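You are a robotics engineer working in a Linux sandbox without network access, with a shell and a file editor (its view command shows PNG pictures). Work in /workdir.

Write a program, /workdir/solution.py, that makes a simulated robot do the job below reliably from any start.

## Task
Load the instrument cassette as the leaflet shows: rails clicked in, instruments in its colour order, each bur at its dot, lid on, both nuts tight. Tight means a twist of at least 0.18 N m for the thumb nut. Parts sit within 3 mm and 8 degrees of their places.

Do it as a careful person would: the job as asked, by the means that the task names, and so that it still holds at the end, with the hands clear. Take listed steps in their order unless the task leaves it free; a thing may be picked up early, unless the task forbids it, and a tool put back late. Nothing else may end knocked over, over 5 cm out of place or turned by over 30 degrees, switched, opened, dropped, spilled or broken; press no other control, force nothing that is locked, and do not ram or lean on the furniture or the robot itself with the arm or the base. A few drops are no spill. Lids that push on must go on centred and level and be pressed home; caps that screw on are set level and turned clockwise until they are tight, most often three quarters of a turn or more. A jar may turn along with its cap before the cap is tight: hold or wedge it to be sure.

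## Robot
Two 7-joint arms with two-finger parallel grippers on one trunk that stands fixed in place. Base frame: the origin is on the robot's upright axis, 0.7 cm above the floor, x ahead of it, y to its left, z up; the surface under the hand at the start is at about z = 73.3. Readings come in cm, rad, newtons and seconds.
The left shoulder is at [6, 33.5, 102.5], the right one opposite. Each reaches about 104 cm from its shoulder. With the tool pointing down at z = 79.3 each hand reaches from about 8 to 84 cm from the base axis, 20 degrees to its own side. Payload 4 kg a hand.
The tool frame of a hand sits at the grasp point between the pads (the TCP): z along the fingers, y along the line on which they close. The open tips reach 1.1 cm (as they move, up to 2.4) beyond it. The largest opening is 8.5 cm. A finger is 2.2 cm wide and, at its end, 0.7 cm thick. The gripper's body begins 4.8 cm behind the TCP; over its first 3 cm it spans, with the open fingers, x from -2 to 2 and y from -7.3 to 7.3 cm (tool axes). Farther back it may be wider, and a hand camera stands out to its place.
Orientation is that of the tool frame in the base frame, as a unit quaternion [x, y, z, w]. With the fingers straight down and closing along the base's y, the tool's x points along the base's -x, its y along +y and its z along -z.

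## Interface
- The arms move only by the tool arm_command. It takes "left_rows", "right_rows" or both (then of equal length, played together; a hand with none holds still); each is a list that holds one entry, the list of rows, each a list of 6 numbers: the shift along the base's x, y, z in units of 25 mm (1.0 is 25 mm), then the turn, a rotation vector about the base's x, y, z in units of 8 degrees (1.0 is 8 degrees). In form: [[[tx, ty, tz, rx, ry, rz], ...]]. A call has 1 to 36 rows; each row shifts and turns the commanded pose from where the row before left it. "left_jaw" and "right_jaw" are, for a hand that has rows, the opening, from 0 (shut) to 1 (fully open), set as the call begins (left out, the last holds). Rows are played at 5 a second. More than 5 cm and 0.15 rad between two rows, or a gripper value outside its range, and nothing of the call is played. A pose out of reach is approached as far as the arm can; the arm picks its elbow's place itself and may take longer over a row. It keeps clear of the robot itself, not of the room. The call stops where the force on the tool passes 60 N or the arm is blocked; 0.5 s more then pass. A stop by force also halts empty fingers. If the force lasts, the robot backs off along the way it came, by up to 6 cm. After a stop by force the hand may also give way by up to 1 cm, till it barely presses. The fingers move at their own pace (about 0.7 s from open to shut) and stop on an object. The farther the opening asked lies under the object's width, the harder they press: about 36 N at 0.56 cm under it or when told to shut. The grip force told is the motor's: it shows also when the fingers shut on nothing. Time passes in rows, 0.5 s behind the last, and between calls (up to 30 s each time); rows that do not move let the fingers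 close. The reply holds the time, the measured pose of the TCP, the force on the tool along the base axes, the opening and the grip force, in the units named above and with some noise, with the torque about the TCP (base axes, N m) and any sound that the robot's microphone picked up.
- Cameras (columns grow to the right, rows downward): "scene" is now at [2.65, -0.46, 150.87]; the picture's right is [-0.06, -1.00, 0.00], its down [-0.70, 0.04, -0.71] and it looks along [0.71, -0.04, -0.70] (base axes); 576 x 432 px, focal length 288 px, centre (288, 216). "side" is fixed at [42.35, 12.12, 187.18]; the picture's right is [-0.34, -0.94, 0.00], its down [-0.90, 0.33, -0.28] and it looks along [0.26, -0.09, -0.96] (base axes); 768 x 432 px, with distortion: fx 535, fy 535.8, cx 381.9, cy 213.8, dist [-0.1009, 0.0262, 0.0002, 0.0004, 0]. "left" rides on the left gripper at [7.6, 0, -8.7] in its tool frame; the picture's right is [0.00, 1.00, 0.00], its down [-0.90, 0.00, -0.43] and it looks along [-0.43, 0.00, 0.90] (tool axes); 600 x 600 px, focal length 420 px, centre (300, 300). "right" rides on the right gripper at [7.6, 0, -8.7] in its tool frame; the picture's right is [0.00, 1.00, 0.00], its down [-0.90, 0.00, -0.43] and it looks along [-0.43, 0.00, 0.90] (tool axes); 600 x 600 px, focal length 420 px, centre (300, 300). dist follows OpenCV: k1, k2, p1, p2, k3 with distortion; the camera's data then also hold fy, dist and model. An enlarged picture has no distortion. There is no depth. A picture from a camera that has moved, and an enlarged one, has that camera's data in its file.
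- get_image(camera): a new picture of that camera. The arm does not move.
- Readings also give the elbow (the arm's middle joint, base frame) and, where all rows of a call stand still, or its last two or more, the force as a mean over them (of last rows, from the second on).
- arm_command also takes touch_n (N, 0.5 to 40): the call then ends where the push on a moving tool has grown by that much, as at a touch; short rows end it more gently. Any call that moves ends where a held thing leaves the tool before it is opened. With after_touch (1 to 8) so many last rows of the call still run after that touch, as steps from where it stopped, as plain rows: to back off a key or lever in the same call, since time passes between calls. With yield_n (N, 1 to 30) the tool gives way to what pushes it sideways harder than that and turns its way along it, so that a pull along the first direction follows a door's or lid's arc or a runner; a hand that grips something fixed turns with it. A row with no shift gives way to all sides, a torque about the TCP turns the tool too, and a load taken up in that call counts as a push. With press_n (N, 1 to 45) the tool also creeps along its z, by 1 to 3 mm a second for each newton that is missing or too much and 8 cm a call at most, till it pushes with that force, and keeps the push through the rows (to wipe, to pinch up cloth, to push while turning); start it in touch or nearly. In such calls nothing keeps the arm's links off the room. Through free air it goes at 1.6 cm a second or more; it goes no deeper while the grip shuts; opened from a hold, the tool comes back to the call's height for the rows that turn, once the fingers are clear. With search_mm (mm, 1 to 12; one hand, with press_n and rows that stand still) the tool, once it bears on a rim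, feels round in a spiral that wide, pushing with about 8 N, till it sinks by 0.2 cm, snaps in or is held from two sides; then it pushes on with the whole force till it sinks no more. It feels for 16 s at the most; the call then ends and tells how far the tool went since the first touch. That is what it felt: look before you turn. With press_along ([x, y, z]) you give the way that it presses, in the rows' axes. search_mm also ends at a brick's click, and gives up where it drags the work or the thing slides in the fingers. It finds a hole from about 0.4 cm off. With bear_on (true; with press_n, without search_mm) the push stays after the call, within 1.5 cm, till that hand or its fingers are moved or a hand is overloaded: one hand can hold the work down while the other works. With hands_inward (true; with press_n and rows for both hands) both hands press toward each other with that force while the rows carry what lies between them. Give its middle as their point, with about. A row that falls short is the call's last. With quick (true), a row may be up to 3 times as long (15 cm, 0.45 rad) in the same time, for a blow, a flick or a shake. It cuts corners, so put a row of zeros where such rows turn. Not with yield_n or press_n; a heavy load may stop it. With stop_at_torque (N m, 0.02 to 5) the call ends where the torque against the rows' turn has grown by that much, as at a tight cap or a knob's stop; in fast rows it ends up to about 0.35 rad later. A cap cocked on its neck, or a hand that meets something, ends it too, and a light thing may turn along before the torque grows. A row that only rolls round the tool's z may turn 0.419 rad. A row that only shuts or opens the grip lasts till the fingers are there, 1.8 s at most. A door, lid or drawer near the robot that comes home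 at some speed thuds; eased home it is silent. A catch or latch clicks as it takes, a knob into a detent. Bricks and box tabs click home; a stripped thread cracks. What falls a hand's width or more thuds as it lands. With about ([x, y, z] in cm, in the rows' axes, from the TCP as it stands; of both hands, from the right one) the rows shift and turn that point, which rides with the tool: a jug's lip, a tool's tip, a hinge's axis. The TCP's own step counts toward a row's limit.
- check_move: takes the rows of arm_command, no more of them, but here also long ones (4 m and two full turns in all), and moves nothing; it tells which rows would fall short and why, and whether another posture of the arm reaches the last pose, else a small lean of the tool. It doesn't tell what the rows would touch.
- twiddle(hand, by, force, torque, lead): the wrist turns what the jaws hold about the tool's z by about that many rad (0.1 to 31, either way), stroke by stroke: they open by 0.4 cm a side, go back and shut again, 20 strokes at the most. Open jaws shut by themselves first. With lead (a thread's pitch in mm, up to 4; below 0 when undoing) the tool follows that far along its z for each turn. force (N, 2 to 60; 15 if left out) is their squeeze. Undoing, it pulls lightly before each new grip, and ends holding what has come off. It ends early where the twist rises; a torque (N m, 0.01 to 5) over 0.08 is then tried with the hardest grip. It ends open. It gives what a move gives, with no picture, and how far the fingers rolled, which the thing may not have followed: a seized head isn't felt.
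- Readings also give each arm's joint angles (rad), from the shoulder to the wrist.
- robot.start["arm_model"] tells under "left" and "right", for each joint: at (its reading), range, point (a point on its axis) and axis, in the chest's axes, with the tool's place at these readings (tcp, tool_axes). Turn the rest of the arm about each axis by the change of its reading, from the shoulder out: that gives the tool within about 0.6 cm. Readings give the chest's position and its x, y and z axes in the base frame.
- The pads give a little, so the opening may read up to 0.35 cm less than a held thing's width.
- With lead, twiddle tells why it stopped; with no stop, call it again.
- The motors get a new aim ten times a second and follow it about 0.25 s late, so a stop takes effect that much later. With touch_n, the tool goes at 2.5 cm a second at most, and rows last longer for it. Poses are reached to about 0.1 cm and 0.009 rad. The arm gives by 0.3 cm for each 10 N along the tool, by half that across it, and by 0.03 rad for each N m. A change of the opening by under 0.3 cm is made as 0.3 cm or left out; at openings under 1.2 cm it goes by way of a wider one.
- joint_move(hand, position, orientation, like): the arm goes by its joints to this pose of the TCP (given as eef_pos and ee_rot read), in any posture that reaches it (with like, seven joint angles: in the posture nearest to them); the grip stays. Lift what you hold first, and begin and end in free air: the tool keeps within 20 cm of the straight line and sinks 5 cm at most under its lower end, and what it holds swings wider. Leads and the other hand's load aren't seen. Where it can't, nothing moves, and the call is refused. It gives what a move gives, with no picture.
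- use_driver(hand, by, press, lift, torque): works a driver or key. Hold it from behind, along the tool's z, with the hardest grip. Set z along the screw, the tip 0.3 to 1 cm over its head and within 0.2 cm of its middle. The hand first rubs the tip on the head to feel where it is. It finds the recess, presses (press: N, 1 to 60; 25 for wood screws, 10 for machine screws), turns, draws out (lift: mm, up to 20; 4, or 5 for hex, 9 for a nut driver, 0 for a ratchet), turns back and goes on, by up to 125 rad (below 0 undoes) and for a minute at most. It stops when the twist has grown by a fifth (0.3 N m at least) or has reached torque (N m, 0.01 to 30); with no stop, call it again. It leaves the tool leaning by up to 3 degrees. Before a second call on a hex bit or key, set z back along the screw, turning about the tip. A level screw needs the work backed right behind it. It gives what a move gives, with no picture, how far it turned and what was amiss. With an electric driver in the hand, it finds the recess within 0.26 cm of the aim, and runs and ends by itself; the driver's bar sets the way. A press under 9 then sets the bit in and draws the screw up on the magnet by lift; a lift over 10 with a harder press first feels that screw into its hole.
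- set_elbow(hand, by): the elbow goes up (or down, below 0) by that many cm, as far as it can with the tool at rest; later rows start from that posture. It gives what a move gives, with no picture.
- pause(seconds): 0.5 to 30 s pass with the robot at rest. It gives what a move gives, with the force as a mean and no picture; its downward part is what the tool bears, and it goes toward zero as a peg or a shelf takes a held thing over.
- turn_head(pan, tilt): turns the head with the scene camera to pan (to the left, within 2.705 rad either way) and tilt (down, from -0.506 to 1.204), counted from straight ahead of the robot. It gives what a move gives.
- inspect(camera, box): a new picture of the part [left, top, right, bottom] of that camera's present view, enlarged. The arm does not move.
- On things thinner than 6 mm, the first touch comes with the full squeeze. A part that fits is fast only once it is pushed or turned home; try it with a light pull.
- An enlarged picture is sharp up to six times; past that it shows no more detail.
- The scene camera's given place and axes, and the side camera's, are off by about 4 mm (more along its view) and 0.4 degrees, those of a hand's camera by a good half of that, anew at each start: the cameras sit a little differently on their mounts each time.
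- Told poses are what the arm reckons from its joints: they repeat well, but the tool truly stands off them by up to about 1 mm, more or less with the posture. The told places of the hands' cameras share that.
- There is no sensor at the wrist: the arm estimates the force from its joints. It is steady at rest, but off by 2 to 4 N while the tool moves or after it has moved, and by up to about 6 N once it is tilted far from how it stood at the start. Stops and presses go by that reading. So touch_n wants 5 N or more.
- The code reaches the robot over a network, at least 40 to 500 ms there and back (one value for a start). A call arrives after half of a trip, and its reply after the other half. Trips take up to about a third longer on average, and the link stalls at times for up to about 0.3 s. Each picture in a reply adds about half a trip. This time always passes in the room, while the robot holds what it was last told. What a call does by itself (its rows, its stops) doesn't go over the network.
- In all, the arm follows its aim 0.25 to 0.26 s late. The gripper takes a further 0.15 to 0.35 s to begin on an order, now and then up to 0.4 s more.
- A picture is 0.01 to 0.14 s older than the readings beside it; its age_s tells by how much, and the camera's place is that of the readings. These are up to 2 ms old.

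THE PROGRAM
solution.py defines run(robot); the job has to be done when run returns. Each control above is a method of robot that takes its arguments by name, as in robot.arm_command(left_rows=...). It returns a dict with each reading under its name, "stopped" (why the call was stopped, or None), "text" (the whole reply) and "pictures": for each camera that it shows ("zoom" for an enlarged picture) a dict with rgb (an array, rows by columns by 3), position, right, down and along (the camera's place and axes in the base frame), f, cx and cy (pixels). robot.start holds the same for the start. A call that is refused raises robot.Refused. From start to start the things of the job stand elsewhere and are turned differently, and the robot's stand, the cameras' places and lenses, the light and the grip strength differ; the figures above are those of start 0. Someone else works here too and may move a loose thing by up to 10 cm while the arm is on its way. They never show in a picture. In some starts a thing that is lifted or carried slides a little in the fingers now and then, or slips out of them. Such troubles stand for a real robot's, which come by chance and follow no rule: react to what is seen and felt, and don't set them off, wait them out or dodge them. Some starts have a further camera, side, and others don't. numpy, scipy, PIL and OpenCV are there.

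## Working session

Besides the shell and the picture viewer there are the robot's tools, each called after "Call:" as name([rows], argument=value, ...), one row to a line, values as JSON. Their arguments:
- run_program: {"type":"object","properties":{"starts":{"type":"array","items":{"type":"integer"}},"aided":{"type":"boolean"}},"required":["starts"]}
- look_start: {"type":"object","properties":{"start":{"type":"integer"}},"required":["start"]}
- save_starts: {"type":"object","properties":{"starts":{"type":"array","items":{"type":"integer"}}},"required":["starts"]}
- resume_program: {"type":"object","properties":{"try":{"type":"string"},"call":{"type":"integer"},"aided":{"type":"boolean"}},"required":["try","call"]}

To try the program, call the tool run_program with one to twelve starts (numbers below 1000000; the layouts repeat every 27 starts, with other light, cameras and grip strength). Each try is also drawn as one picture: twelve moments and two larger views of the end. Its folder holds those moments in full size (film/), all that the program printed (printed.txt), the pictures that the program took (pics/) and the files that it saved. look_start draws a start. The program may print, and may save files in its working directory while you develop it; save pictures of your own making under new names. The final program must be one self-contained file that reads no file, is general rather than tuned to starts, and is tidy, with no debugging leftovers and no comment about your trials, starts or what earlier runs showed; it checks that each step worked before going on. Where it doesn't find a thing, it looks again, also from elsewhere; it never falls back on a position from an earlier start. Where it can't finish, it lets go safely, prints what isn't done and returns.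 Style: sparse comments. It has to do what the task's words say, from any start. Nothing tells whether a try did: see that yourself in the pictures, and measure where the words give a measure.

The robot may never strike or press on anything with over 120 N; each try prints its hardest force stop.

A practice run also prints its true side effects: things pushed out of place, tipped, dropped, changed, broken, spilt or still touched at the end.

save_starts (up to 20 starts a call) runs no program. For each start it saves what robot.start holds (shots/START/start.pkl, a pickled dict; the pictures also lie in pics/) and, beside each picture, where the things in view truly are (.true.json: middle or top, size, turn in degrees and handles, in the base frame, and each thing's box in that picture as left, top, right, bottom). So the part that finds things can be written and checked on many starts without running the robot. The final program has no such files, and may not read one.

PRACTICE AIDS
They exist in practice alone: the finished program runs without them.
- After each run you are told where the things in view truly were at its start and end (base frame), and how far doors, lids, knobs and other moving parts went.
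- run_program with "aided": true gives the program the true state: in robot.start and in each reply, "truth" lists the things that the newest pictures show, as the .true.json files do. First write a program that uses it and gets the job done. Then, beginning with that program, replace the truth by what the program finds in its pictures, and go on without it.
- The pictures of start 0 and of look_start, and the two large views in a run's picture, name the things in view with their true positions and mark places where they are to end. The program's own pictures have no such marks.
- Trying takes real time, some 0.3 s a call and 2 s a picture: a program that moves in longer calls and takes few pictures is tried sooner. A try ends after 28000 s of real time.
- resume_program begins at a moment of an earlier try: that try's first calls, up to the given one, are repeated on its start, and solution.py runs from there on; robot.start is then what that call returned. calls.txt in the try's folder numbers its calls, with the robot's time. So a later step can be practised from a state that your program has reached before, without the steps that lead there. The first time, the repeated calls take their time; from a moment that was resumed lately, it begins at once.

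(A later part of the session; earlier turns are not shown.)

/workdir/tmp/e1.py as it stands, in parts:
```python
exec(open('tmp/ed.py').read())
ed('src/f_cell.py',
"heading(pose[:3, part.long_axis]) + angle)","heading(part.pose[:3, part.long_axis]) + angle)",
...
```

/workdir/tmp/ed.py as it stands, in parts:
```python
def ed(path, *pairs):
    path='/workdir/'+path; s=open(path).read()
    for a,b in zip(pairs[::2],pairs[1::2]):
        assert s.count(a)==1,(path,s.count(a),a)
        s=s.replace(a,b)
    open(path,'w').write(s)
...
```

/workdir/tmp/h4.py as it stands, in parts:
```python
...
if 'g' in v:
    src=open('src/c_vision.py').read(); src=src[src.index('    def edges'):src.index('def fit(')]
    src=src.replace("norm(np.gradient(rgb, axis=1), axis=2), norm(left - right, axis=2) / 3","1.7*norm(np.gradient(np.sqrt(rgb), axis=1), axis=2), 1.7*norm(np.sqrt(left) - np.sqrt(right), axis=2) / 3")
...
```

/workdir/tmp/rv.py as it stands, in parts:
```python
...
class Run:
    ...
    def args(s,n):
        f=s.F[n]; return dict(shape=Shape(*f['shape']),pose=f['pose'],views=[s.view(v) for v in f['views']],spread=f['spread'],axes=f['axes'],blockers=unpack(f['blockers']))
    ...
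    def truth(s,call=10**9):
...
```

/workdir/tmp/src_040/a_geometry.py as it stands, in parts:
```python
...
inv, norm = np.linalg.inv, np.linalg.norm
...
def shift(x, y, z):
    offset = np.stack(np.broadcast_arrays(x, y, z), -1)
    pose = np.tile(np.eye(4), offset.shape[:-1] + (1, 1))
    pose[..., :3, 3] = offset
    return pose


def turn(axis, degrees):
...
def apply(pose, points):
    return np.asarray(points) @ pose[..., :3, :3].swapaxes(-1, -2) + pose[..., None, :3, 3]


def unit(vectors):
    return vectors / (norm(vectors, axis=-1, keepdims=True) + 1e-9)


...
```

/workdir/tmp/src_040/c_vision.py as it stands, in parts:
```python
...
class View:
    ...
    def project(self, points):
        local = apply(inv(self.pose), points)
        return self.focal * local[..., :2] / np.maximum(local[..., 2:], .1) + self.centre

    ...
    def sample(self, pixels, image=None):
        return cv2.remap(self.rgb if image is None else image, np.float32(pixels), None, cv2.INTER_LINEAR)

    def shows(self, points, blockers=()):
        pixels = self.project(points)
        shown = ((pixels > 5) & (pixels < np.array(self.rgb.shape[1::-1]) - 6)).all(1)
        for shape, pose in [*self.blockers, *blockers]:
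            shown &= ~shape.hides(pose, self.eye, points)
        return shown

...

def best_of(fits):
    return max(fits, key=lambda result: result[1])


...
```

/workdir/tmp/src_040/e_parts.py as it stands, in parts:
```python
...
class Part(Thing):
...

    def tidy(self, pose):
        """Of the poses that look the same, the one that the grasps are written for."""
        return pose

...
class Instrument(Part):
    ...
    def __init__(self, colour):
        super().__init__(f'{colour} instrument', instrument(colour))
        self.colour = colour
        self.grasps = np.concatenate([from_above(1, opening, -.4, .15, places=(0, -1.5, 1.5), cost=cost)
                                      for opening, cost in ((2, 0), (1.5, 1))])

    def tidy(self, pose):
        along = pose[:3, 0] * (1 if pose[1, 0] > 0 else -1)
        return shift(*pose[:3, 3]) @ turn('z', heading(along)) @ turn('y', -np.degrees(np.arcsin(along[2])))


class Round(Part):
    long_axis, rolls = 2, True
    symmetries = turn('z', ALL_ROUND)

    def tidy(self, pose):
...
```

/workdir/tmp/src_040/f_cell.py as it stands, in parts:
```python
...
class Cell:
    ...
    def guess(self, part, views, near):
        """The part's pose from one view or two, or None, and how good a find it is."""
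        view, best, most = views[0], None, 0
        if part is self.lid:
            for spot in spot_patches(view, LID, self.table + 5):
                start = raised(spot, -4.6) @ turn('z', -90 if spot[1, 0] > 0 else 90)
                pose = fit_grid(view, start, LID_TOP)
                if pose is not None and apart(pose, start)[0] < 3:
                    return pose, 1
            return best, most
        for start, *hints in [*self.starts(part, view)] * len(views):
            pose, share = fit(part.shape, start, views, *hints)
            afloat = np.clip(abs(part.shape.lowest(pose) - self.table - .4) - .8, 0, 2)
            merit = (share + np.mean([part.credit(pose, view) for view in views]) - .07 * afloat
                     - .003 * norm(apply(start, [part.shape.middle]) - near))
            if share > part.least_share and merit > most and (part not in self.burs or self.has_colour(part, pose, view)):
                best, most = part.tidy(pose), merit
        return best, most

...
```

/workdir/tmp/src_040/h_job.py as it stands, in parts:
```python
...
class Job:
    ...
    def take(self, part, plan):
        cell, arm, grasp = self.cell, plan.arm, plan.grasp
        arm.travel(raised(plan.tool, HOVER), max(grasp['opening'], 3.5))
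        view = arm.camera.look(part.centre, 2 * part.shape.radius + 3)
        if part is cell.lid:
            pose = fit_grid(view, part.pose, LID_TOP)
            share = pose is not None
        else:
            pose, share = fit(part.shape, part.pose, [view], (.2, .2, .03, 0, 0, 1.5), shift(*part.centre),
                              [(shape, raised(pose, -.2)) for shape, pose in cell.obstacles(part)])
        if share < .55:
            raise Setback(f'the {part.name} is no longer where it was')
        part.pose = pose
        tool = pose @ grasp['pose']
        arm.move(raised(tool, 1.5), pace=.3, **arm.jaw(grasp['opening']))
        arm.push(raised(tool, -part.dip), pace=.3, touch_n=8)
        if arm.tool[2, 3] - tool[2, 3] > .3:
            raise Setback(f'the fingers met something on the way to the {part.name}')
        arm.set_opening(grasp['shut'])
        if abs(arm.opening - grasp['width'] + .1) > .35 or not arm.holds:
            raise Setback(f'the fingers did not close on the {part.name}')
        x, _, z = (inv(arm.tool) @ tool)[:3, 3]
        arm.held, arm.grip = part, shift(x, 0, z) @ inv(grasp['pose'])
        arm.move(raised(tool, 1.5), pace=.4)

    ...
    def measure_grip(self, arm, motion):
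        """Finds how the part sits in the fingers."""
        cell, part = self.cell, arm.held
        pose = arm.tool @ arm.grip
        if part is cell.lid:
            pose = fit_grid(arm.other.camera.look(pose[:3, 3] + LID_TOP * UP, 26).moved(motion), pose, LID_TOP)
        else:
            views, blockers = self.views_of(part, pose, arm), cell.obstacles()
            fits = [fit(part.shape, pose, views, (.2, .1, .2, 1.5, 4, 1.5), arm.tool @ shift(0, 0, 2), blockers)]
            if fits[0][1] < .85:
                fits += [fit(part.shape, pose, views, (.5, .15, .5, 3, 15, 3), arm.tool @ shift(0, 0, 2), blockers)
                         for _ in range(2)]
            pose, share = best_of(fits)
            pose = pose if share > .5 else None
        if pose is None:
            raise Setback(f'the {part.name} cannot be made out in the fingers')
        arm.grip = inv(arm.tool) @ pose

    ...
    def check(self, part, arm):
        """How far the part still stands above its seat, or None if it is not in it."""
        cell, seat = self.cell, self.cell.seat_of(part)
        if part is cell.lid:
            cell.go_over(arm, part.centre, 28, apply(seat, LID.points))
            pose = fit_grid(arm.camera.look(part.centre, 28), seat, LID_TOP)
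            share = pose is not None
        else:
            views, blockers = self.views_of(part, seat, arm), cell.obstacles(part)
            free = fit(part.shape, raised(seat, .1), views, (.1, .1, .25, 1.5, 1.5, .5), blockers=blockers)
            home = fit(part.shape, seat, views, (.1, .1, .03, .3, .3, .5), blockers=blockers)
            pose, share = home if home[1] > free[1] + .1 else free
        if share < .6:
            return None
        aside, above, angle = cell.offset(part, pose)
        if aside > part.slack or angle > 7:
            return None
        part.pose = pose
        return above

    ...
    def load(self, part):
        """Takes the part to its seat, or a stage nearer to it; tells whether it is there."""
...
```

```bash
cd /workdir; cat > /tmp/e.py <<'EOF'
exec(open('tmp/ed.py').read())
ed('src/c_vision.py', '''def best_of(fits):''', '''def lengthwise_error(half_length, pose, views, blockers):
    """How far along its x a coloured rod lies from that pose, going by where its colour ends."""
    places, offsets = .02 * np.arange(-400, 401), .02 * np.arange(-100, 101)
    evidence = np.zeros_like(places)
    for view in views:
        points = apply(pose, np.outer(places, (1, 0, 0)) + .3 * unit(apply(inv(pose), [view.eye]) * (0, 1, 1)))
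        rgb, shown = view.sample([view.project(points)])[0] + .001, view.shows(points, blockers)
        chroma, middle = rgb / rgb.mean(1, keepdims=True) - 1, shown & (abs(places) < .7 * half_length)
        if middle.any():
            own = np.median(chroma[middle], axis=0)
            evidence += shown * np.clip(chroma @ own / (own @ own + .0001) - .7, -.2, .2)
    return offsets[np.argmax((abs(places - offsets[:, None]) < half_length) @ evidence - .1 * abs(offsets))]


def best_of(fits):''')
ed('src/e_parts.py', '''    def tidy(self, pose):
        """Of the poses that look''', '''    def fit(self, pose, views, spread, axes=None, blockers=()):
        return fit(self.shape, pose, views, spread, axes, blockers)

    def tidy(self, pose):
        """Of the poses that look''',
'''                                      for opening, cost in ((2, 0), (1.5, 1))])
''', '''                                      for opening, cost in ((2, 0), (1.5, 1))])

    def fit(self, pose, views, spread, axes=None, blockers=()):
        for _ in range(2):
            pose, share = super().fit(pose, views, spread, axes, blockers)
            error = lengthwise_error(self.shape.halves[0, 0], pose, views, blockers)
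            pose = pose @ shift(error, 0, 0)
            if abs(error) < .15:
                break
        return pose, share
''')
ed('src/f_cell.py', 'pose, share = fit(part.shape, start, views, *hints)', 'pose, share = part.fit(start, views, *hints)')
ed('src/h_job.py', '''fit(part.shape, part.pose, [view], (.2, .2, .03, 0, 0, 1.5), shift(*part.centre),
                              [(shape''', '''part.fit(part.pose, [view], (.2, .2, .03, 0, 0, 1.5), shift(*part.centre),
                                   [(shape''',
'fits = [fit(part.shape, pose, views,', 'fits = [part.fit(pose, views,',
'fits += [fit(part.shape, pose, views,', 'fits += [part.fit(pose, views,',
'free = fit(part.shape, raised', 'free = part.fit(raised', 'home = fit(part.shape, seat', 'home = part.fit(seat')
EOF
python3 /tmp/e.py; ./build.sh; cat > tmp/t9.py <<'EOF'
exec(open('tmp/rv.py').read())
R=Run('040_start39'); P=Instrument('orange'); print(P.shape.halves[0])
for n,f in enumerate(R.F):
    if 'shape' not in f or f['shape'][0][0]!='orange' or f['out'][1]<.6: continue
    a=R.args(n); a.pop('shape'); p,s=P.fit(**a); p0,s0=f['out']
    c=np.array(R.truth(f['call'])['packing spatula'][0]['centre'])
    print(f['call'],f['spread'],round(s0,2),apply(inv(p0),[c])[0],round(s,2),apply(inv(p),[c])[0])
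EOF
python3 tmp/t9.py; cat src/d_arm.py
```

```text
lint ok
[5.47 0.5  0.5 ]
18 (0.3, 0.3, 0.6, 0, 3, 2) 0.99 [0.19 0.09 0.82] 1.0 [0.12 0.22 1.46]
121 (0.3, 0.3, 0.6, 0, 3, 2) 0.96 [-0.3   0.02  1.18] 0.96 [-0.21  0.02  0.93]
123 (0.3, 0.3, 0.6, 0, 3, 2) 0.82 [1.13 0.02 0.73] 0.95 [0.15 0.02 0.46]
125 (0.3, 0.3, 0.6, 0, 3, 2) 0.76 [1.45 0.   0.13] 0.96 [0.01 0.03 0.07]
125 (0.3, 0.3, 0.6, 0, 3, 2) 0.76 [1.52 0.01 0.12] 0.94 [-0.    0.02  0.1 ]
128 (0.2, 0.2, 0.03, 0, 0, 1.5) 0.84 [-1.18 -0.01  0.12] 0.99 [-0.06 -0.02  0.13]
138 (0.2, 0.1, 0.2, 1.5, 4, 1.5) 0.8 [-0.93  0.01  0.07] 0.93 [ 0.    0.   -0.01]
138 (0.5, 0.15, 0.5, 3, 15, 3) 0.81 [-0.64  0.01  0.05] 0.94 [0.01 0.01 0.02]
138 (0.5, 0.15, 0.5, 3, 15, 3) 0.81 [-0.53 -0.    0.05] 0.92 [0.03 0.   0.01]
150 (0.1, 0.1, 0.25, 1.5, 1.5, 0.5) 0.87 [-0.57 -0.05 -0.3 ] 0.97 [-0.   -0.04 -0.  ]
150 (0.1, 0.1, 0.03, 0.3, 0.3, 0.5) 0.83 [-0.63 -0.02  0.  ] 0.97 [ 0.01 -0.03  0.01]
158 (0.1, 0.1, 0.25, 1.5, 1.5, 0.5) 0.84 [-0.6  -0.    0.05] 0.95 [ 0.09 -0.02  0.13]
158 (0.1, 0.1, 0.03, 0.3, 0.3, 0.5) 0.85 [-0.6   0.    0.02] 0.97 [ 0.03 -0.02  0.03]
608 (0.1, 0.1, 0.25, 1.5, 1.5, 0.5) 0.78 [-0.63 -0.04  0.1 ] 0.91 [-0.02 -0.05  0.02]
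608 (0.1, 0.1, 0.03, 0.3, 0.3, 0.5) 0.78 [-0.65 -0.06  0.02] 0.94 [-0.02 -0.07  0.01]


# ---------------------------------------------------------------- the arms

UPPER_ARM, FOREARM, HAND_LENGTH = 42.08, 31.43, 30.95
NEAREST, FARTHEST = 30, 72.8
CAMERA = shift(7.6, 0, -8.7) @ turn('y', -25.5) @ turn('z', 90)
ELBOW_ROOM = 13                                   # least distance between the two arms' centre lines
TRUNK_ROOM = 18                                   # how far elbow and wrist should stay from the robot's axis
STIFFNESS = 13                                    # N per cm pushed down
SCATTER = np.array([.05, .05, .05, .3, .3, .3])   # how far a move ends off its aim by mere chance
STILL = [0.] * 6


class Camera:
    def __init__(self, cell, name, arm=None):
        self.cell, self.name, self.arm = cell, name, arm
        self.white = self.whole = None
        self.correction = np.eye(4)

    def look(self, target=None, size=None):
        """A view of everything, or an enlarged one of so many cm around the target."""
        if target is None:
            picture = self.cell.call('get_image', camera=self.name)['pictures'][self.name]
        else:
            whole = copy.copy(self.whole or self.look())
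            if self.arm:
                whole.pose = self.arm.tool @ CAMERA
            full = np.array(whole.rgb.shape[1::-1])
            half = full / 2 * np.clip(size * whole.scale(target) / full[0], 1 / 6, .99)
            centre = np.clip(whole.project([target])[0], half, full - half)
            picture = self.cell.call('inspect', camera=self.name,
                                     box=np.r_[centre - half, centre + half].tolist())['pictures']['zoom']
        if self.white is None:
            self.white = table_colour(picture)
        view = View(picture, self.white, [arm.obstacles()[0] for arm in self.cell.arms])
        view.pose = view.pose @ self.correction
        if target is None:
            self.whole = view
        return view


class Arm:
    """Kinematics and motion of one arm."""

    def __init__(self, cell, name):
        self.cell, self.name = cell, name
        self.side = 1 if name == 'left' else -1
        self.signs = np.array([-1, 1, 1, 1, 1, 1, 1] if name == 'left' else [1, 1, -1, 1, -1, 1, -1])
        self.shoulder = np.array([6, 33 * self.side, 0]) + cell.readings['chest position']
        self.home = shift(*self.shoulder + (32, 15 * self.side, -2)) @ turn('z', 25 * self.side) @ DOWN
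        self.aim = self.tool
        self.held = self.grip = None
        self.watching = False                     # it stands where it was posted to watch the other's work
        self.shunned = []                         # goals with which the part in work has come to no good end
        self.camera = Camera(cell, name, self)

    def reading(self, key):
        return np.array(self.cell.readings[f'{self.name}_{key}'])

    @property
    def tool(self):
        return frame(Rotation.from_quat(self.reading('ee_rot')), self.reading('eef_pos'))

    @property
    def joints(self):
        return self.reading('joint angles') * self.signs

    @property
    def opening(self):
        return float(self.reading('gripper_width'))

    @property
    def holds(self):
        return self.opening > .1 and self.reading('grip_force') > 3

    @property
    def is_low(self):
        return gripper(self.opening).lowest(self.tool) < self.cell.travel_height - 2

    @property
    def other(self):
        return next(arm for arm in self.cell.arms if arm is not self)

    def bodies(self):
        """The shapes that move with the tool, and their poses in its frame."""
        return [(gripper(self.opening), np.eye(4))] + ([(self.held.shape, self.grip)] if self.held else [])

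    def wrist(self, poses):
        return poses[..., :3, 3] - HAND_LENGTH * poses[..., :3, 2] - self.shoulder

    def links(self, joints):
        pose = shift(*self.shoulder)
        for axis, angle, length in zip('zyzyzyz', np.degrees(joints).T, (0, UPPER_ARM, 0, FOREARM, 0, HAND_LENGTH, 0)):
            pose = pose @ turn(axis, angle) @ shift(0, 0, length)
            yield pose

    def forward(self, joints):
        return [*self.links(joints)][-1] @ turn('z', 180)

    def skeleton(self, joints):
        """Points along the arm's centre line."""
        ends = np.stack([link[..., :3, 3] for link in self.links(joints)], -2)[..., ::2, None, :]
        points = ends[..., :-1, :, :] + np.diff(ends, axis=-3) * np.linspace(.125, 1, 8)[:, None]
        return points.reshape(*joints.shape[:-1], -1, 3)

    def room(self, joints, others, weights=1):
        """How near each of these postures comes to the other arm in any of its."""
        tree = cKDTree(self.other.skeleton(others).reshape(-1, 3) * weights)
        return tree.query(self.skeleton(joints) * weights)[0].min(-1)

    def posture(self, poses):
        """The easiest joint angles for each pose and their strain, infinite when out of reach."""
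        swivel, flip = every(np.linspace(-.9, .9, 7), (1, -1))
        wrist = self.wrist(poses)[:, None]
        reach = norm(wrist, axis=-1)
        span, along = np.clip(reach, NEAREST, FARTHEST), unit(wrist)
        bend = np.arccos((span ** 2 - UPPER_ARM ** 2 - FOREARM ** 2) / (2 * UPPER_ARM * FOREARM))
        rise = np.arccos((span ** 2 + UPPER_ARM ** 2 - FOREARM ** 2) / (2 * span * UPPER_ARM))[..., None]
        above = unit(UP - along[..., 2:] * along)
        elbow = along * np.cos(rise) + np.sin(rise) * (
            np.cos(swivel)[:, None] * above + np.sin(swivel)[:, None] * np.cross(along, above))
        q = np.zeros(elbow.shape[:2] + (7,))
        q[..., 0], q[..., 1], q[..., 3] = np.arctan2(elbow[..., 1], elbow[..., 0]), np.arccos(elbow[..., 2]), bend

        def pair(i):
            return (turn('z', np.degrees(q[..., i])) @ turn('y', np.degrees(q[..., i + 1])))[..., :3, :3]

        upper = pair(0)
        forearm = ((along * span[..., None] - UPPER_ARM * elbow)[..., None, :] @ upper)[..., 0, :]
        q[..., 2] = np.arctan2(forearm[..., 1], forearm[..., 0])
        rest = (upper @ pair(2)).swapaxes(-1, -2) @ (poses[:, None, :3, :3] * (-1, -1, 1))
        q[..., 4] = np.arctan2(flip * rest[..., 1, 2], flip * rest[..., 0, 2])
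        q[..., 5] = flip * np.arccos(np.clip(rest[..., 2, 2], -1, 1))
        q[..., 6] = np.arctan2(flip * rest[..., 2, 1], -flip * rest[..., 2, 0])
        excess = np.maximum(0, abs(q) - (2.5, 1.9, 2.5, 2.2, 2.4, 1.65, 2.5))
        strain = swivel ** 2 + .2 * q[..., 2] ** 2 + .15 * q[..., 4] ** 2 + 25 * (excess ** 2).sum(-1)
        strain += 20 * np.maximum(0, .35 - q[..., 1]) ** 2 + .1 * np.maximum(0, reach - 70) ** 2
        for joint in (wrist, UPPER_ARM * elbow):
            strain += (np.maximum(0, TRUNK_ROOM - norm((self.shoulder + joint)[..., :2], axis=-1)) / 6) ** 2
        best = np.arange(len(q)), strain.argmin(1)
        strain = np.where((abs(reach - span)[:, 0] < .01) & (strain[best] < 3), strain[best], np.inf)
        for pose in self.shunned:
            distance, angle = apart(poses, pose)
            strain += 2 * np.exp(-(distance / 10) ** 2 - (angle / 25) ** 2)
        return q[best], strain

    def clearance(self, poses, obstacles, bodies=None):
        gaps = np.full(len(poses), np.inf)
        for (shape, offset), obstacle in itertools.product(bodies or self.bodies(), obstacles):
            gaps = np.minimum(gaps, shape.gap(poses @ offset, *obstacle))
        return gaps

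    def aloft(self, poses):
        """The poses lifted to where hand and load pass over everything on the table."""
        lowest = np.min([shape.lowest(poses @ offset) for shape, offset in self.bodies()], axis=0)
        poses = raised(poses, np.maximum(0, self.cell.travel_height - lowest))
        wrist = self.wrist(poses)
        level = np.sqrt(np.maximum(np.clip(norm(wrist, axis=1), NEAREST, FARTHEST + .4) ** 2 - wrist[:, 2] ** 2, 1))
        poses[:, :2, 3] += unit(wrist[:, :2]) * level[:, None] - wrist[:, :2]
        return poses

    def route(self, goal):
        """A path that is nearly straight in the joints and bends toward home where it must."""
        last, home = self.posture(np.array([goal, self.home]))[0]
        t = np.linspace(0, 1, 40)[:, None]
        for detour in (0, .3, .6, 1):
            joints = (1 - t) * self.joints + t * last
            joints += detour * 4 * t * (1 - t) * (home - joints)
            path = self.forward(joints)
            for end, wanted, weight in ((0, self.aim, 1 - t), (-1, goal, t)):
                error = Rotation.from_matrix(wanted[:3, :3] @ path[end, :3, :3].T).as_rotvec()
                path[:, :3, :3] = Rotation.from_rotvec(weight * error).as_matrix() @ path[:, :3, :3]
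                path[:, :3, 3] += weight * (wanted[:3, 3] - path[end, :3, 3])
            path = self.aloft(path)
            gaps = self.clearance(path, self.cell.tall_things() + self.other.obstacles())
            if gaps.min() >= min(2, gaps[0], gaps[-1]) - .3:
                break
        return np.array([*path, goal]), joints

    def obstacles(self):
        return [(shape, self.tool @ offset) for shape, offset in self.bodies()]

    def rows(self, path, pace):
        path = np.array([self.aim, *path])
        lengths, angles = apart(path[1:], path[:-1])
        clock = np.r_[0, np.cumsum(np.maximum(lengths / pace, angles / min(8, 2 + 4 * pace)) + 1e-6)]
        ticks = np.linspace(0, clock[-1], int(clock[-1]) + 2)
        turns = Slerp(clock, Rotation.from_matrix(path[:, :3, :3]))(ticks)
        places = np.transpose([np.interp(ticks, clock, path[:, i, 3]) for i in range(3)])
        return np.c_[np.diff(places, axis=0) / 2.5, (turns[1:] * turns[:-1].inv()).as_rotvec(degrees=True) / 8].tolist()

    def command(self, rows, **options):
        """Plays the rows and tells whether a touch ended them."""
        for first in range(0, len(rows), 36):
            reply = self.cell.call('arm_command', **{f'{self.name}_rows': [rows[first:first + 36]]}, **options)
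            if reply['stopped'] or 'out of reach' in reply['text']:
                self.aim = self.tool
                if 'touch_n' in options and 'the force on the tool' in (reply['stopped'] or ''):
                    return True
                raise Setback(f'the {self.name} arm ' + ('was stopped' if reply['stopped'] else 'does not reach there'))
        return False

    def push(self, *path, pace=.2, **options):
        """Aims along the path; the arm gives where it meets something."""
        rows, self.aim = self.rows(path, pace), path[-1]
        return self.command(rows + [STILL] * int(min(3, 1 + pace)), **options)

    def move(self, *path, pace=1.5, **options):
        """Goes through free air. What it misses by is made up for in the next move."""
        self.push(*path, pace=pace, **options)
        miss = inv(self.aim) @ self.tool
        miss = np.r_[miss[:3, 3], Rotation.from_matrix(miss[:3, :3]).as_rotvec(degrees=True)]
        self.aim = self.aim @ nudge(miss - np.clip(miss / 2, -SCATTER, SCATTER))
        if norm(miss[:3]) > 1.5 or norm(miss[3:]) > 5:
            raise Setback(f'the {self.name} arm was held up')

    def press(self, force):
        """Pushes down till the force is reached, and eases off."""
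        start = self.aim
        if not self.push(raised(start, -1.4 * force / STIFFNESS), pace=.25, touch_n=force):
            self.push(start, pace=.8)

    def twiddle(self, radians):
        """Turns a nut clockwise along its thread; tells whether it came to a stop."""
        reply = self.cell.call('twiddle', hand=self.name, by=radians, lead=THREAD_PITCH, torque=1.4 * TIGHT, force=25)
        self.aim = self.tool
        return bool(reply['stopped'])

    def crowding(self, goal):
        """How far the way to the goal reaches into the other arm's room."""
        path, joints = self.route(goal)
        return max(0, 2 - self.clearance(path[10:], self.other.obstacles()).min(),
                   ELBOW_ROOM - self.room(joints, self.other.joints).min())

    def follow_route(self, goal, opening=None):
        self.cell.last_goal, self.watching = (self, goal), False
        self.move(*self.route(goal)[0], pace=3 if self.held else 4.5, **self.jaw(opening))

    def travel(self, goal, opening=None):
        """Goes to the goal. The other arm makes way, and this one first if it has the other hemmed in."""
        crossing = self.room(self.route(goal)[1], self.other.joints, (1, 1, 0)).min() < ELBOW_ROOM / 2
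        if self.crowding(goal) or crossing and not self.other.watching:
            own, others = (arm.crowding(arm.home) + 3 * arm.posture(arm.home[None])[1][0] for arm in (self, self.other))
            if own < others - .5:
                self.follow_route(self.home)
            self.other.follow_route(self.other.home)
        self.follow_route(goal, opening)

    def give_way(self, room):
        """Backs off from the other arm if that is so near and the hand is in free air; tells whether it is so near."""
        rays = (self.skeleton(self.joints)[:, None] - self.other.skeleton(self.other.joints)).reshape(-1, 3)
        away = min(rays, key=norm)
        if norm(away) < room and not self.is_low:
            with contextlib.suppress(Setback):
                self.move(*self.aloft(shift(*8 * unit(away)) @ self.aim[None]))
        return norm(away) < room

    def jaw(self, opening):
        return {} if opening is None else {f'{self.name}_jaw': float(np.clip(opening / FULL_OPENING, 0, 1))}

    def set_opening(self, opening):
        self.command([STILL] * (3 + int(abs(opening - self.opening) / 2.5)), **self.jaw(opening))

    def rise(self):
        self.move(raised(self.aim, 1), self.aloft(raised(self.aim, 2)[None])[0])
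```

```bash
cd /workdir; cat tmp/lg.sh; grep -n -i "rail\|snap" runs/040_start30/printed.txt | head -40 | cut -c1-170; ls runs/040_start30
```

```text
#!/bin/sh
# tmp/lg.sh run from to [width] [lines]: compact log
grep -v '~fit' runs/$1/out.txt | awk -v a="#$2 " -v n=$2 -v m=$3 'match($0,/^ *#[0-9]+ /){k=substr($0,index($0,"#")+1)+0; if(k>=n)p=1; if(k>m)exit} p{print}' | sed 's/  */ /g; s/the force on the tool changed by as much.*/TOUCH/; s/; the commanded pose.*//; s/stopped in row/STOP/; s/ *$//' | grep -v 'views_of\|free_hands' | uniq | cut -c1-${4:-170} | head -${5:-70}
1:left rail: the left arm was stopped
calls.txt
film
film.png
fits.pkl
log.pkl
out.txt
pics
printed.txt
solution.py
```

```bash
cd /workdir; tmp/lg.sh 040_start30 25 130 175 110
```

```text
 #26 64s l rows=15 jaw=1.00 [63.98 14.86 93.97] F [ 1.4 -1.6 -0.8] w 8.51 0.2
 > take right rail
 #27 69s l rows=20 [ 38. 47.94 100.44] F [-0.4 -0.3 -0.5] w 8.51 0.0
 #28 74s r rows=23 jaw=0.44 [54.43 31.6 80.35] F [-0.9 -2.4 1.4] w 3.76 0.1
 #30 77s r rows=5 jaw=0.44 [54.55 31.62 79.26] F [-0.1 -3.1 1.9] w 3.76 0.1
 #31 79s r rows=7 touch_n=8 [54.49 31.66 77.94] F [ 0.5 -3.6 3.5] w 3.76 0.0
 #32 81s r rows=3 jaw=0.34 [54.48 31.66 77.95] F [-0.5 -4.4 4.6] w 3.36 16.0
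 #33 83s r rows=6 [54.43 31.62 79.28] F [-0.3 -2.2 1.7] w 3.36 16.8
 > insert right rail
 #34 92s r rows=36 [ 40.88 -47.43 100.39] F [ 1.9 0.2 -1.1] w 3.36 15.8
 #35 93s r rows=4 [ 37.96 -48.05 100.48] F [ 1.4 -2. -1.2] w 3.36 16.4
 > post_watcher right right rail
 #36 97s l rows=15 jaw=1.00 [60.83 7.32 91.52] F [-0.6 0. 0.4] w 8.51 0.0
 grid299 V17 <57.29 -2.79 74.53 |-0.1 0.0 -10.5> d<0.11 -0.04 0.08 |-0.1 0.0 -0.0>
 #38 104s r rows=22 [52.23 -7.99 78.87] F [ 2.9 -0.4 -3.1] w 3.44 19.7 rel 0.04 0.03 1.37 |0.2 -0.3 -0.0
 > measure_grip right
 grid300 V18 <57.27 -2.70 74.42 |0.0 -0.1 -10.7> d<0.07 0.04 -0.03 |0.0 -0.1 -0.2>
 grid301 V20 <57.29 -2.79 74.53 |-0.1 0.0 -10.5> d<0.04 -0.08 0.11 |-0.1 0.0 0.2>
 #43 108s r rows=3 [52.24 -8.04 78.59] F [ 2.4 -0.4 -2.2] w 3.44 19.2 rel 0.01 0.02 1.03 |0.4 -0.2 -0.0
 #44 109s r rows=3 [52.24 -8.02 78.24] F [ 2.3 0. -1.8] w 3.44 19.3 rel -0.01 0.01 0.64 |-0.3 0.2 -0.0
 #45 112s r rows=8 [52.25 -8. 77.71] F [ 1.5 -0.2 1.9] w 3.44 19.3 rel 0.01 0.06 0.15 |0.3 -0.3 0.1
 #46 113s r rows=2 [52.25 -8. 77.7 ] F [ 1. -0.4 3.6] w 3.44 19.7 rel 0.02 0.07 0.15 |0.4 -0.4 0.2
 #47 116s r rows=19 touch_n=40 [52.24 -8.1 77.45] F [ 1. -0.8 1.3] w 3.44 19.5 rel 0.05 0.05 -0.01 |2.1 -1.2 0.3 STOP 11 (right hand): TOUCH
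 #48 119s r rows=3 jaw=0.45 [52.22 -8.11 77.46] F [ 4.3 0.8 -2.6] w 3.84 0.0
 #49 121s r rows=6 [52.24 -8.07 79.4 ] F [ 4.3 -0.6 -2.5] w 3.84 0.1
 #50 123s r rows=6 [52.22 -8.09 84.81] F [ 4.4 0.1 -3.7] w 3.84 0.2
 > secure right rail right
 > check right rail right
 grid303 V22 <57.26 -2.78 74.44 |0.0 -0.1 -10.7> d<0.01 -0.08 0.02 |0.0 -0.1 0.1>
 grid304 V24 <57.29 -2.83 74.54 |-0.1 -0.0 -10.5> d<0.04 -0.04 0.10 |-0.1 -0.0 0.2>
 > offset right rail
 < offset [0.04,0.13,0.24] 0.0s
 < check 0.13 4.7s
 > push_home right rail right
 #55 130s r rows=17 jaw=0.00 [51.57 -5.73 80.2 ] F [ 1.3 -1.8 -0.5] w 0.0 31.9
 #56 132s r rows=6 [51.6 -5.69 79.17] F [-1. -2.5 9.7] w 0.0 30.1
 #57 136s r rows=19 touch_n=40 [51.61 -5.7 79.18] F [-0.3 -1.1 5.9] w 0.0 29.6 STOP 10 (right hand): TOUCH
 #58 138s r rows=6 [51.58 -5.66 84.78] F [ 2. -1.8 -1.1] w 0.0 32.4
 #59 140s r rows=6 jaw=0.00 [58.22 -7.03 80.16] F [ 0.6 -1.2 -0.7] w 0.0 31.8
 #60 142s r rows=6 [58.29 -6.99 79.17] F [-1.4 -2.6 9. ] w 0.0 30.7
 #61 145s r rows=19 touch_n=40 [58.3 -7.03 79.18] F [ 0.5 -0.7 3.8] w 0.0 29.5 STOP 12 (right hand): TOUCH
 #62 147s r rows=6 [58.26 -7.02 84.76] F [-0.3 -1.2 -1.5] w 0.0 31.6
 > check right rail right
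 grid307 V26 <57.20 -2.74 74.48 |0.1 0.1 -10.5> d<-0.07 0.04 0.04 |0.1 0.1 0.2>
 grid308 V28 <57.29 -2.83 74.53 |-0.1 0.0 -10.5> d<0.11 -0.08 0.06 |-0.1 0.0 -0.0>
 > offset right rail
 < offset [0.06,0.18,0.55] 0.0s
 < check 0.18 4.9s
 > push_home right rail right
 #67 152s r rows=6 jaw=0.00 [51.41 -5.74 80.23] F [ 0.9 -0.4 -0.6] w 0.0 32.1
 #68 154s r rows=6 [51.42 -5.68 79.19] F [-1.7 -2.6 7.6] w 0.0 30.3
 #69 157s r rows=19 touch_n=40 [51.45 -5.64 79.19] F [-0.6 -0.5 3. ] w 0.0 31.9 STOP 11 (right hand): TOUCH
 #70 159s r rows=6 [51.39 -5.71 84.76] F [-1.1 -2. -0.9] w 0.0 32.0
 #71 161s r rows=6 jaw=0.00 [58.09 -6.97 80.19] F [ 0.5 -2.3 0.4] w 0.0 31.3
 #72 164s r rows=6 [58.19 -6.94 79.2 ] F [-2.4 -3.4 6.7] w 0.0 32.7
 #73 167s r rows=19 touch_n=40 [58.22 -6.97 79.21] F [ 1.3 -2.5 2.4] w 0.0 32.2 STOP 12 (right hand): TOUCH
 #74 169s r rows=6 [58.14 -6.98 84.74] F [ 1.3 -2.1 -2.4] w 0.0 32.2
 > check right rail right
 grid311 V30 <57.24 -2.76 74.47 |0.1 0.1 -10.5> d<0.04 -0.02 -0.01 |0.1 0.1 -0.0>
 grid312 V32 <57.29 -2.83 74.53 |-0.1 0.0 -10.5> d<0.06 -0.06 0.07 |-0.1 0.0 -0.0>
 > offset right rail
 < offset [0.06,0.18,0.78] 0.0s
 < check 0.18 5.1s
 > push_home right rail right
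 #79 174s r rows=6 jaw=0.00 [51.47 -5.82 80.23] F [ 1.4 -1.7 -0.8] w 0.0 32.3
 #80 176s r rows=6 [51.48 -5.75 79.19] F [-1.9 -2.3 7.6] w 0.0 31.8
 #81 179s r rows=19 touch_n=40 [51.52 -5.75 79.19] F [ 0.8 -1.5 4.7] w 0.0 32.0 STOP 11 (right hand): TOUCH
 #82 181s r rows=6 [51.48 -5.7 84.75] F [ 0.4 -1.4 -0.1] w 0.0 32.0
 #83 184s r rows=6 jaw=0.00 [58.1 -6.95 80.23] F [ 1.3 -1.4 0.2] w 0.0 32.0
 #84 186s r rows=6 [58.22 -6.92 79.19] F [-1.1 0.4 6.5] w 0.0 31.6
 #85 189s r rows=19 touch_n=40 [58.26 -6.98 79.18] F [-0.6 -1.7 3. ] w 0.0 32.4 STOP 12 (right hand): TOUCH
 #86 191s r rows=6 [58.19 -6.99 84.77] F [-0.7 -0.6 -1. ] w 0.0 31.9
 > check right rail right
 grid315 V34 <57.21 -2.73 74.47 |0.2 0.1 -10.5> d<-0.04 0.02 0.00 |0.2 0.1 0.0>
 grid316 V36 <57.29 -2.83 74.53 |-0.1 0.0 -10.5> d<0.10 -0.08 0.06 |-0.1 0.0 -0.0>
 > offset right rail
 < offset [0.06,0.19,1.44] 0.0s
 < check 0.19 5.7s
 > push_home right rail right
 #91 196s r rows=6 jaw=0.00 [51.4 -5.77 80.24] F [ 0.7 -1.6 -0.5] w 0.0 31.6
 #92 198s r rows=6 [51.48 -5.77 79.19] F [-1.2 -1.6 8.3] w 0.0 32.3
 #93 201s r rows=19 touch_n=40 [51.53 -5.84 79.2 ] F [ 0.1 -2.4 4.3] w 0.0 31.9 STOP 10 (right hand): TOUCH
 #94 203s r rows=6 [51.51 -5.77 84.79] F [2.6 0. 0.7] w 0.0 32.5
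 #95 206s r rows=6 jaw=0.00 [58.11 -6.99 80.25] F [ 0.4 -1.9 -2. ] w 0.0 32.0
 #96 208s r rows=6 [58.21 -6.91 79.2 ] F [-1.5 -1.6 6.6] w 0.0 32.6
 #97 211s r rows=19 touch_n=40 [58.23 -6.95 79.2 ] F [ 0. -1.5 2.6] w 0.0 31.5 STOP 12 (right hand): TOUCH
 #98 213s r rows=6 [58.19 -6.92 84.71] F [ 0. -1.2 -1.4] w 0.0 31.9
 < secure False 127.8s
 < load False 224.7s
 > load right rail
 > examine right rail
 #99 216s r rows=6 jaw=1.00 [49.4 -6.29 87.77] F [ 0.9 -2.1 -1.4] w 8.51 0.2
 > offset right rail
 < offset [0.06,0.19,1.44] 0.0s
 #101 219s r rows=6 [ 47.45 -17.11 87.81] F [-0.2 -1.5 -2.6] w 8.51 0.1
 > offset right rail
 < offset [0.23,1.20,0.31] 0.0s
 < examine True 8.1s
 > offset right rail
 < offset [0.05,0.03,3.51] 0.0s
 > secure right rail right
 > check right rail right
 grid346 V40 <57.20 -2.72 74.44 |0.1 0.1 -10.5> d<-0.01 0.01 -0.03 |0.1 0.1 0.0>
 grid347 V42 <57.29 -2.83 74.53 |-0.1 -0.0 -10.5> d<0.11 -0.08 0.09 |-0.1 -0.0 -0.0>
 > offset right rail
 < offset [0.04,0.11,2.11] 0.0s
 < check 0.11 6.3s
 > push_home right rail right
 #107 226s r rows=7 jaw=0.00 [51.38 -5.84 80.19] F [ 1.3 -0.1 0.3] w 0.0 31.1
 #108 228s r rows=6 [51.45 -5.87 79.19] F [-2.6 -1.4 9.9] w 0.0 31.3
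```

```bash
cd /workdir; python3 - <<'EOF'
exec(open('tmp/rv.py').read())
R=Run('040_start30')
print(R.truth(60).keys())
last=None
for l in R.calls:
    if l[0]>330: break
    T=l[4].get('truth') or []
    c=[t for t in T if t['name']=='instrument cassette']
    if not c: continue
    C=shift(*c[0]['centre'])@turn('z',c[0]['yaw']+90)
    s=str([(apply(inv(C),[t['centre']])[0].round(2).tolist(),round(t['yaw']-c[0]['yaw'],1),t['tilt']) for t in T if 'rail' in t['name'] and norm(np.array(t['centre'])-c[0]['centre'])<12])
    if s!=last: print(l[0],s); last=s
for l in R.L:
    if l[4].get('heard') and l[0]<400: print(l[0],l[4]['heard'])
print([t for t in T if 'rail' in t['name']])
EOF
```

```text
dict_keys(['instrument cassette', 'tapered bur', 'diamond bur', 'ceramic bur', 'coarse sanding bur', 'fine sanding bur', 'polishing bur', 'bur block', 'blunt probe', 'small curette', 'groove file', 'edge lifter', 'packing spatula', 'cassette lid', 'silicone rail', 'thumb nut'])
3 []
39 [([-1.67, -3.99, 1.0], 1.0, 1)]
51 [([-1.67, -3.99, -0.2], 0.0, 0)]
115 [([-1.67, -3.99, -0.4], 0.0, 0)]
136 [([-1.68, 3.95, -0.2], 180.0, 0), ([-1.67, -3.99, -0.4], 0.0, 0)]
153 [([-1.7, 4.05, -0.2], 180.0, 0), ([-1.67, -3.99, -0.4], 0.0, 0)]
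164 [([-1.68, 3.95, -0.2], 180.0, 0), ([-1.67, -3.99, -0.4], 0.0, 0)]
193 [([-1.78, 3.93, 1.4], 180.0, 0), ([-1.67, -3.99, -0.4], 0.0, 0)]
195 [([-1.29, 4.03, 0.7], 180.0, 3), ([-1.67, -3.99, -0.4], 0.0, 0)]
207 [([-1.68, 3.95, -0.4], 180.0, 0), ([-1.67, -3.99, -0.4], 0.0, 0)]
109 snap
110 snap
111 snap
112 snap
113 snap
114 snap
115 snap
116 snap
117 snap
118 snap
119 snap
120 snap
121 snap
122 snap
123 snap
124 snap
125 snap
126 snap
127 snap
128 snap
129 snap
130 snap
131 snap
132 snap
133 snap
134 snap
135 snap
136 snap
137 snap
138 snap
139 snap
140 snap
141 snap
142 snap
143 snap
144 snap
145 snap
146 snap
147 snap
148 snap
149 snap
150 snap
151 snap
152 snap
153 snap
154 snap
155 snap
156 snap
157 snap
158 snap
159 snap
160 snap
161 snap
162 snap
163 snap
164 snap
165 snap
166 snap
167 snap
168 snap
169 snap
170 snap
171 snap
172 snap
173 snap
174 snap
175 snap
176 snap
177 snap
178 snap
179 snap
180 snap
181 snap
182 snap
183 snap
184 snap
185 snap
186 snap
187 snap
188 snap
189 snap
190 snap
191 snap
192 snap
193 snap
194 snap
195 snap
196 snap
197 snap
198 snap
199 snap
200 snap
201 snap
202 snap
203 snap
204 snap
205 snap
206 snap
207 snap
208 snap
209 snap
210 snap
211 snap
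212 snap
213 snap
214 snap
215 snap
216 snap
217 snap
218 snap
219 snap
220 snap
221 snap
222 snap
223 snap
224 snap
225 snap
226 snap
227 snap
228 snap
229 snap
230 snap
231 snap
232 snap
233 snap
234 snap
235 snap
236 snap
237 snap
238 snap
239 snap
240 snap
241 snap
242 snap
243 snap
244 snap
245 snap
246 snap
247 snap
248 snap
249 snap
250 snap
251 snap
252 snap
253 snap
254 snap
255 snap
256 snap
257 snap
258 snap
259 snap
260 snap
261 snap
262 snap
263 snap
264 snap
265 snap
266 snap
267 snap
268 snap
269 snap
270 snap
271 snap
272 snap
273 snap
274 snap
275 snap
276 snap
277 snap
278 snap
279 snap
280 snap
281 snap
282 snap
283 snap
284 snap
285 snap
286 snap
287 snap
288 snap
289 snap
290 snap
291 snap
292 snap
293 snap
294 snap
295 snap
296 snap
297 snap
298 snap
299 snap
300 snap
301 snap
302 snap
303 snap
304 snap
305 snap
306 snap
307 snap
308 snap
309 snap
310 snap
311 snap
312 snap
313 snap
314 snap
315 snap
316 snap
317 snap
318 snap
319 snap
320 snap
321 snap
322 snap
323 snap
324 snap
325 snap
326 snap
327 snap
328 snap
329 snap
330 snap
331 snap
332 snap
333 snap
334 snap
335 snap
336 snap
337 snap
338 snap
339 snap
340 snap
341 snap
342 snap
343 snap
344 snap
345 snap
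346 snap
347 snap
348 snap
349 snap
350 snap
351 snap
352 snap
353 snap
354 snap
355 snap
356 snap
357 snap
358 snap
359 snap
360 snap
361 snap
362 snap
363 snap
364 snap
365 snap
366 snap
367 snap
368 snap
369 snap
370 snap
371 snap
372 snap
373 snap
374 snap
375 snap
376 snap
377 snap
378 snap
379 snap
380 snap
381 snap
382 snap
383 snap
384 snap
385 snap
386 snap
387 snap
388 snap
389 snap
390 snap
391 snap
392 snap
393 snap
394 snap
395 snap
396 snap
397 snap
398 snap
399 snap
[{'name': 'silicone rail', 'centre': [56.2, 1.4, 75.8], 'size': [1.2, 11.4, 1.8], 'yaw': 79.0, 'tilt': 0, 'foot_top_z': [74.9, 76.7]}, {'name': 'silicone rail', 'centre': [54.7, -6.4, 75.8], 'size': [1.2, 11.4, 1.8], 'yaw': -101.0, 'tilt': 0, 'foot_top_z': [74.9, 76.7]}]
```

```bash
cd /workdir; cat exp/dev.py | head -60; python3 - <<'EOF'
import pickle
L=pickle.load(open('runs/040_start30/log.pkl','rb'))
for n in (47,57,109):
    l=L[n-1]; print(l[0],l[1],{k:v for k,v in l[2].items() if 'rows' not in k}, l[3] if isinstance(l[3],str) else '', str(l[4].get('text'))[:900]); print()
EOF
```

```text
import pickle, time, traceback, functools
OUT = open('out.txt', 'w'); LOG = []; FITS = []; TRUTH = {}; DEPTH = [0]; NPIC = [0]
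np.set_printoptions(precision=2, suppress=True, linewidth=200)
def say(*a): print(' ' * DEPTH[0], *a, file=OUT, flush=True)
def vec(T): return None if T is None else ' '.join(f'{x:.2f}' for x in T[:3, 3]) + ' |' + ' '.join(f'{x:.1f}' for x in Rotation.from_matrix(T[:3, :3]).as_euler('xyz', degrees=True))
import warnings; warnings.filterwarnings('ignore', 'Gimbal')
def short(a):
    if isinstance(a, np.ndarray) and a.shape == (4, 4): return '<' + vec(a) + '>'
    if isinstance(a, Plan): return f"Plan({a.arm.name} c{a.cost:.1f} w{a.grasp['width']:.1f} g<{vec(a.grasp['pose'])}> t<{vec(a.tool)}> to<{vec(a.goal @ a.grasp['pose'])}>)"
    if hasattr(a, 'name'): return a.name
    if isinstance(a, View): return f'V{a.id}'
    if isinstance(a, (list, tuple)): return '[' + ','.join(map(short, a[:4])) + ']'
    if isinstance(a, (float, np.floating)): return f'{a:.2f}'
    return str(a)[:50].replace('\n', '')
def rel(c, h):
    a = c.arms[h == 'right']
    if a.held is None or a.held.seat is None: return ''
    X = inv(c.cassette.pose @ a.held.seat) @ a.tool @ a.grip
    return 'rel ' + vec(X) if norm(X[:3, 3]) < 5 else ''
_call = Cell.call
def call(s, name, **k):
    t = time.time(); r = _call(s, name, **k)
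    T = {}
    for x in r.get('truth') or []: T.setdefault(x['name'], []).append(x)
    TRUTH.update(T)
    LOG.append((len(LOG) + 1, name, k, '', {a: b for a, b in s.readings.items() if a not in ('pictures', 'arm_model')}, time.time() - t))
    if name in ('inspect', 'get_image'): NPIC[0] += 1
    else:
        h = k.get('hand') or ('left' if 'left_rows' in k else 'right')
        ex = [l for l in r['text'].split('\n') if not l.startswith(('left_', 'right_', 'time', 'chest', 'head pan', 'left joints', 'right joints')) and 'mean' not in l]
        say(f'  #{len(LOG)} {s.readings["time"]:.0f}s', h[0], *(f'{a.replace(h + "_", "")}={len(b[0]) if a.endswith("rows") else short(b)}' for a, b in k.items()), np.array(r.get(h + '_eef_pos')), 'F', np.array(r.get(h + '_contact_force')), 'w', r.get(h + '_gripper_width'), r.get(h + '_grip_force'), rel(s, h), *ex)
    return r
Cell.call = call
_vi = View.__init__
def vi(s, picture, white, *a): _vi(s, picture, white, *a); s.id = NPIC[0] - 1; s.white = white
View.__init__ = vi
def pack(v): return dict(id=v.id, white=v.white, pose=v.pose, blockers=[(b.pieces, p) for b, p in v.blockers])
_fit = fit
def fit(shape, pose, views, spread, axes=None, blockers=()):
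    r = _fit(shape, pose, views, spread, axes, blockers)
    FITS.append(dict(call=len(LOG), shape=shape.pieces, pose=pose, views=[pack(v) for v in views], spread=spread, axes=axes, blockers=[(b.pieces, p) for b, p in blockers], out=r))
    say(f'    ~fit{len(FITS) - 1}', shape.pieces[0][0], short(views), short(r))
    return r
_fg = fit_grid
def fit_grid(view, pose, height, **k):
    r = _fg(view, pose, height, **k)
    FITS.append(dict(call=len(LOG), grid=height, pose=pose, views=[pack(view)], k=k, out=r))
    say(f'  grid{len(FITS) - 1}', short(view), short(r), '' if r is None else 'd' + short(inv(pose) @ r))
    return r
def trace(cls, *names):
    for n in names:
        if not hasattr(cls, n): continue
        def w(f, n=n):
            @functools.wraps(f)
            def g(s, *a, **k):
                say('>', n, *(short(x) for x in a if hasattr(x, 'name'))); DEPTH[0] += 1; t = time.time()
                try: r = f(s, *a, **k)
                except Setback as e: say('!! Setback', e); raise
47 arm_command {'touch_n': 40}  time: 116.5
left_eef_pos: [60.82, 7.32, 91.53]
left_ee_rot: [0.865, -0.31, -0.045, 0.393]
left_contact_force: [0.5, -0.6, 1.0]
left_ft_torque: [0.09, 0.04, -0.09]
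left_gripper_width: 8.51
left_grip_force: 0.1
left_joint angles: [-0.009, 1.037, -0.243, 0.927, -0.557, 1.496, 0.675]
left_elbow: [42.1, 33.91, 123.99]
right_eef_pos: [52.24, -8.1, 77.45]
right_ee_rot: [-0.588, 0.704, 0.246, 0.313]
right_contact_force: [1.0, -0.8, 1.3]
right_ft_torque: [-0.01, 0.22, 0.54]
right_gripper_width: 3.44
right_grip_force: 19.5
right_joint angles: [-0.007, 0.902, -0.103, 1.958, -1.534, 0.707, -0.367]
right_elbow: [39.01, -33.77, 128.59]
right joints allow a turn about the tool's z of: [2.618, -5.934]
chest position: [-0.01, -0.01, 102.47]
chest axes: [[1.0, 0.0, 0.0001], [0.0, 1.0, 0.0], [-0.0001, 0.0, 1.0]]
head pan, tilt: [-0.045, 0.897]
stopped in row 11 (right hand): the force on the tool changed b

57 arm_command {'touch_n': 40}  time: 135.5
left_eef_pos: [60.83, 7.31, 91.53]
left_ee_rot: [0.865, -0.31, -0.045, 0.393]
left_contact_force: [0.0, -0.6, 1.3]
left_ft_torque: [0.15, -0.08, 0.0]
left_gripper_width: 8.51
left_grip_force: 0.0
left_joint angles: [-0.009, 1.037, -0.243, 0.927, -0.557, 1.496, 0.675]
left_elbow: [42.1, 33.91, 123.99]
right_eef_pos: [51.61, -5.7, 79.18]
right_ee_rot: [0.995, -0.096, 0.001, 0.001]
right_contact_force: [-0.3, -1.1, 5.9]
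right_ft_torque: [0.01, 0.23, 0.05]
right_gripper_width: 0.0
right_grip_force: 29.6
right_joint angles: [0.627, 0.803, 0.15, 1.529, -0.143, 0.82, -0.618]
right_elbow: [30.91, -15.6, 131.61]
right joints allow a turn about the tool's z of: [3.142, -4.538]
chest position: [-0.01, -0.01, 102.47]
chest axes: [[1.0, 0.0, 0.0001], [0.0, 1.0, 0.0], [-0.0001, 0.0, 1.0]]
head pan, tilt: [-0.045, 0.897]
stopped in row 10 (right hand): the force on the tool changed by as mu

109 arm_command {'touch_n': 40}  time: 231.1
left_eef_pos: [60.84, 7.33, 91.53]
left_ee_rot: [0.865, -0.31, -0.045, 0.393]
left_contact_force: [0.0, -0.4, 1.6]
left_ft_torque: [0.16, -0.05, -0.12]
left_gripper_width: 8.51
left_grip_force: 0.0
left_joint angles: [-0.01, 1.037, -0.243, 0.927, -0.557, 1.496, 0.675]
left_elbow: [42.11, 33.91, 124.0]
right_eef_pos: [51.46, -5.96, 79.15]
right_ee_rot: [0.995, -0.092, 0.005, -0.021]
right_contact_force: [-1.0, -1.7, 4.1]
right_ft_torque: [-0.03, 0.11, 0.12]
right_gripper_width: 0.0
right_grip_force: 31.0
right_joint angles: [0.574, 0.782, 0.093, 1.576, -0.136, 0.759, -0.597]
right_elbow: [31.2, -17.3, 132.31]
right joints allow a turn about the tool's z of: [3.142, -4.538]
chest position: [-0.01, -0.01, 102.47]
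chest axes: [[1.0, 0.0, 0.0001], [0.0, 1.0, 0.0], [-0.0001, 0.0, 1.0]]
head pan, tilt: [-0.045, 0.897]
heard: snap
stopped in row 11 (right hand): the force on the tool
```

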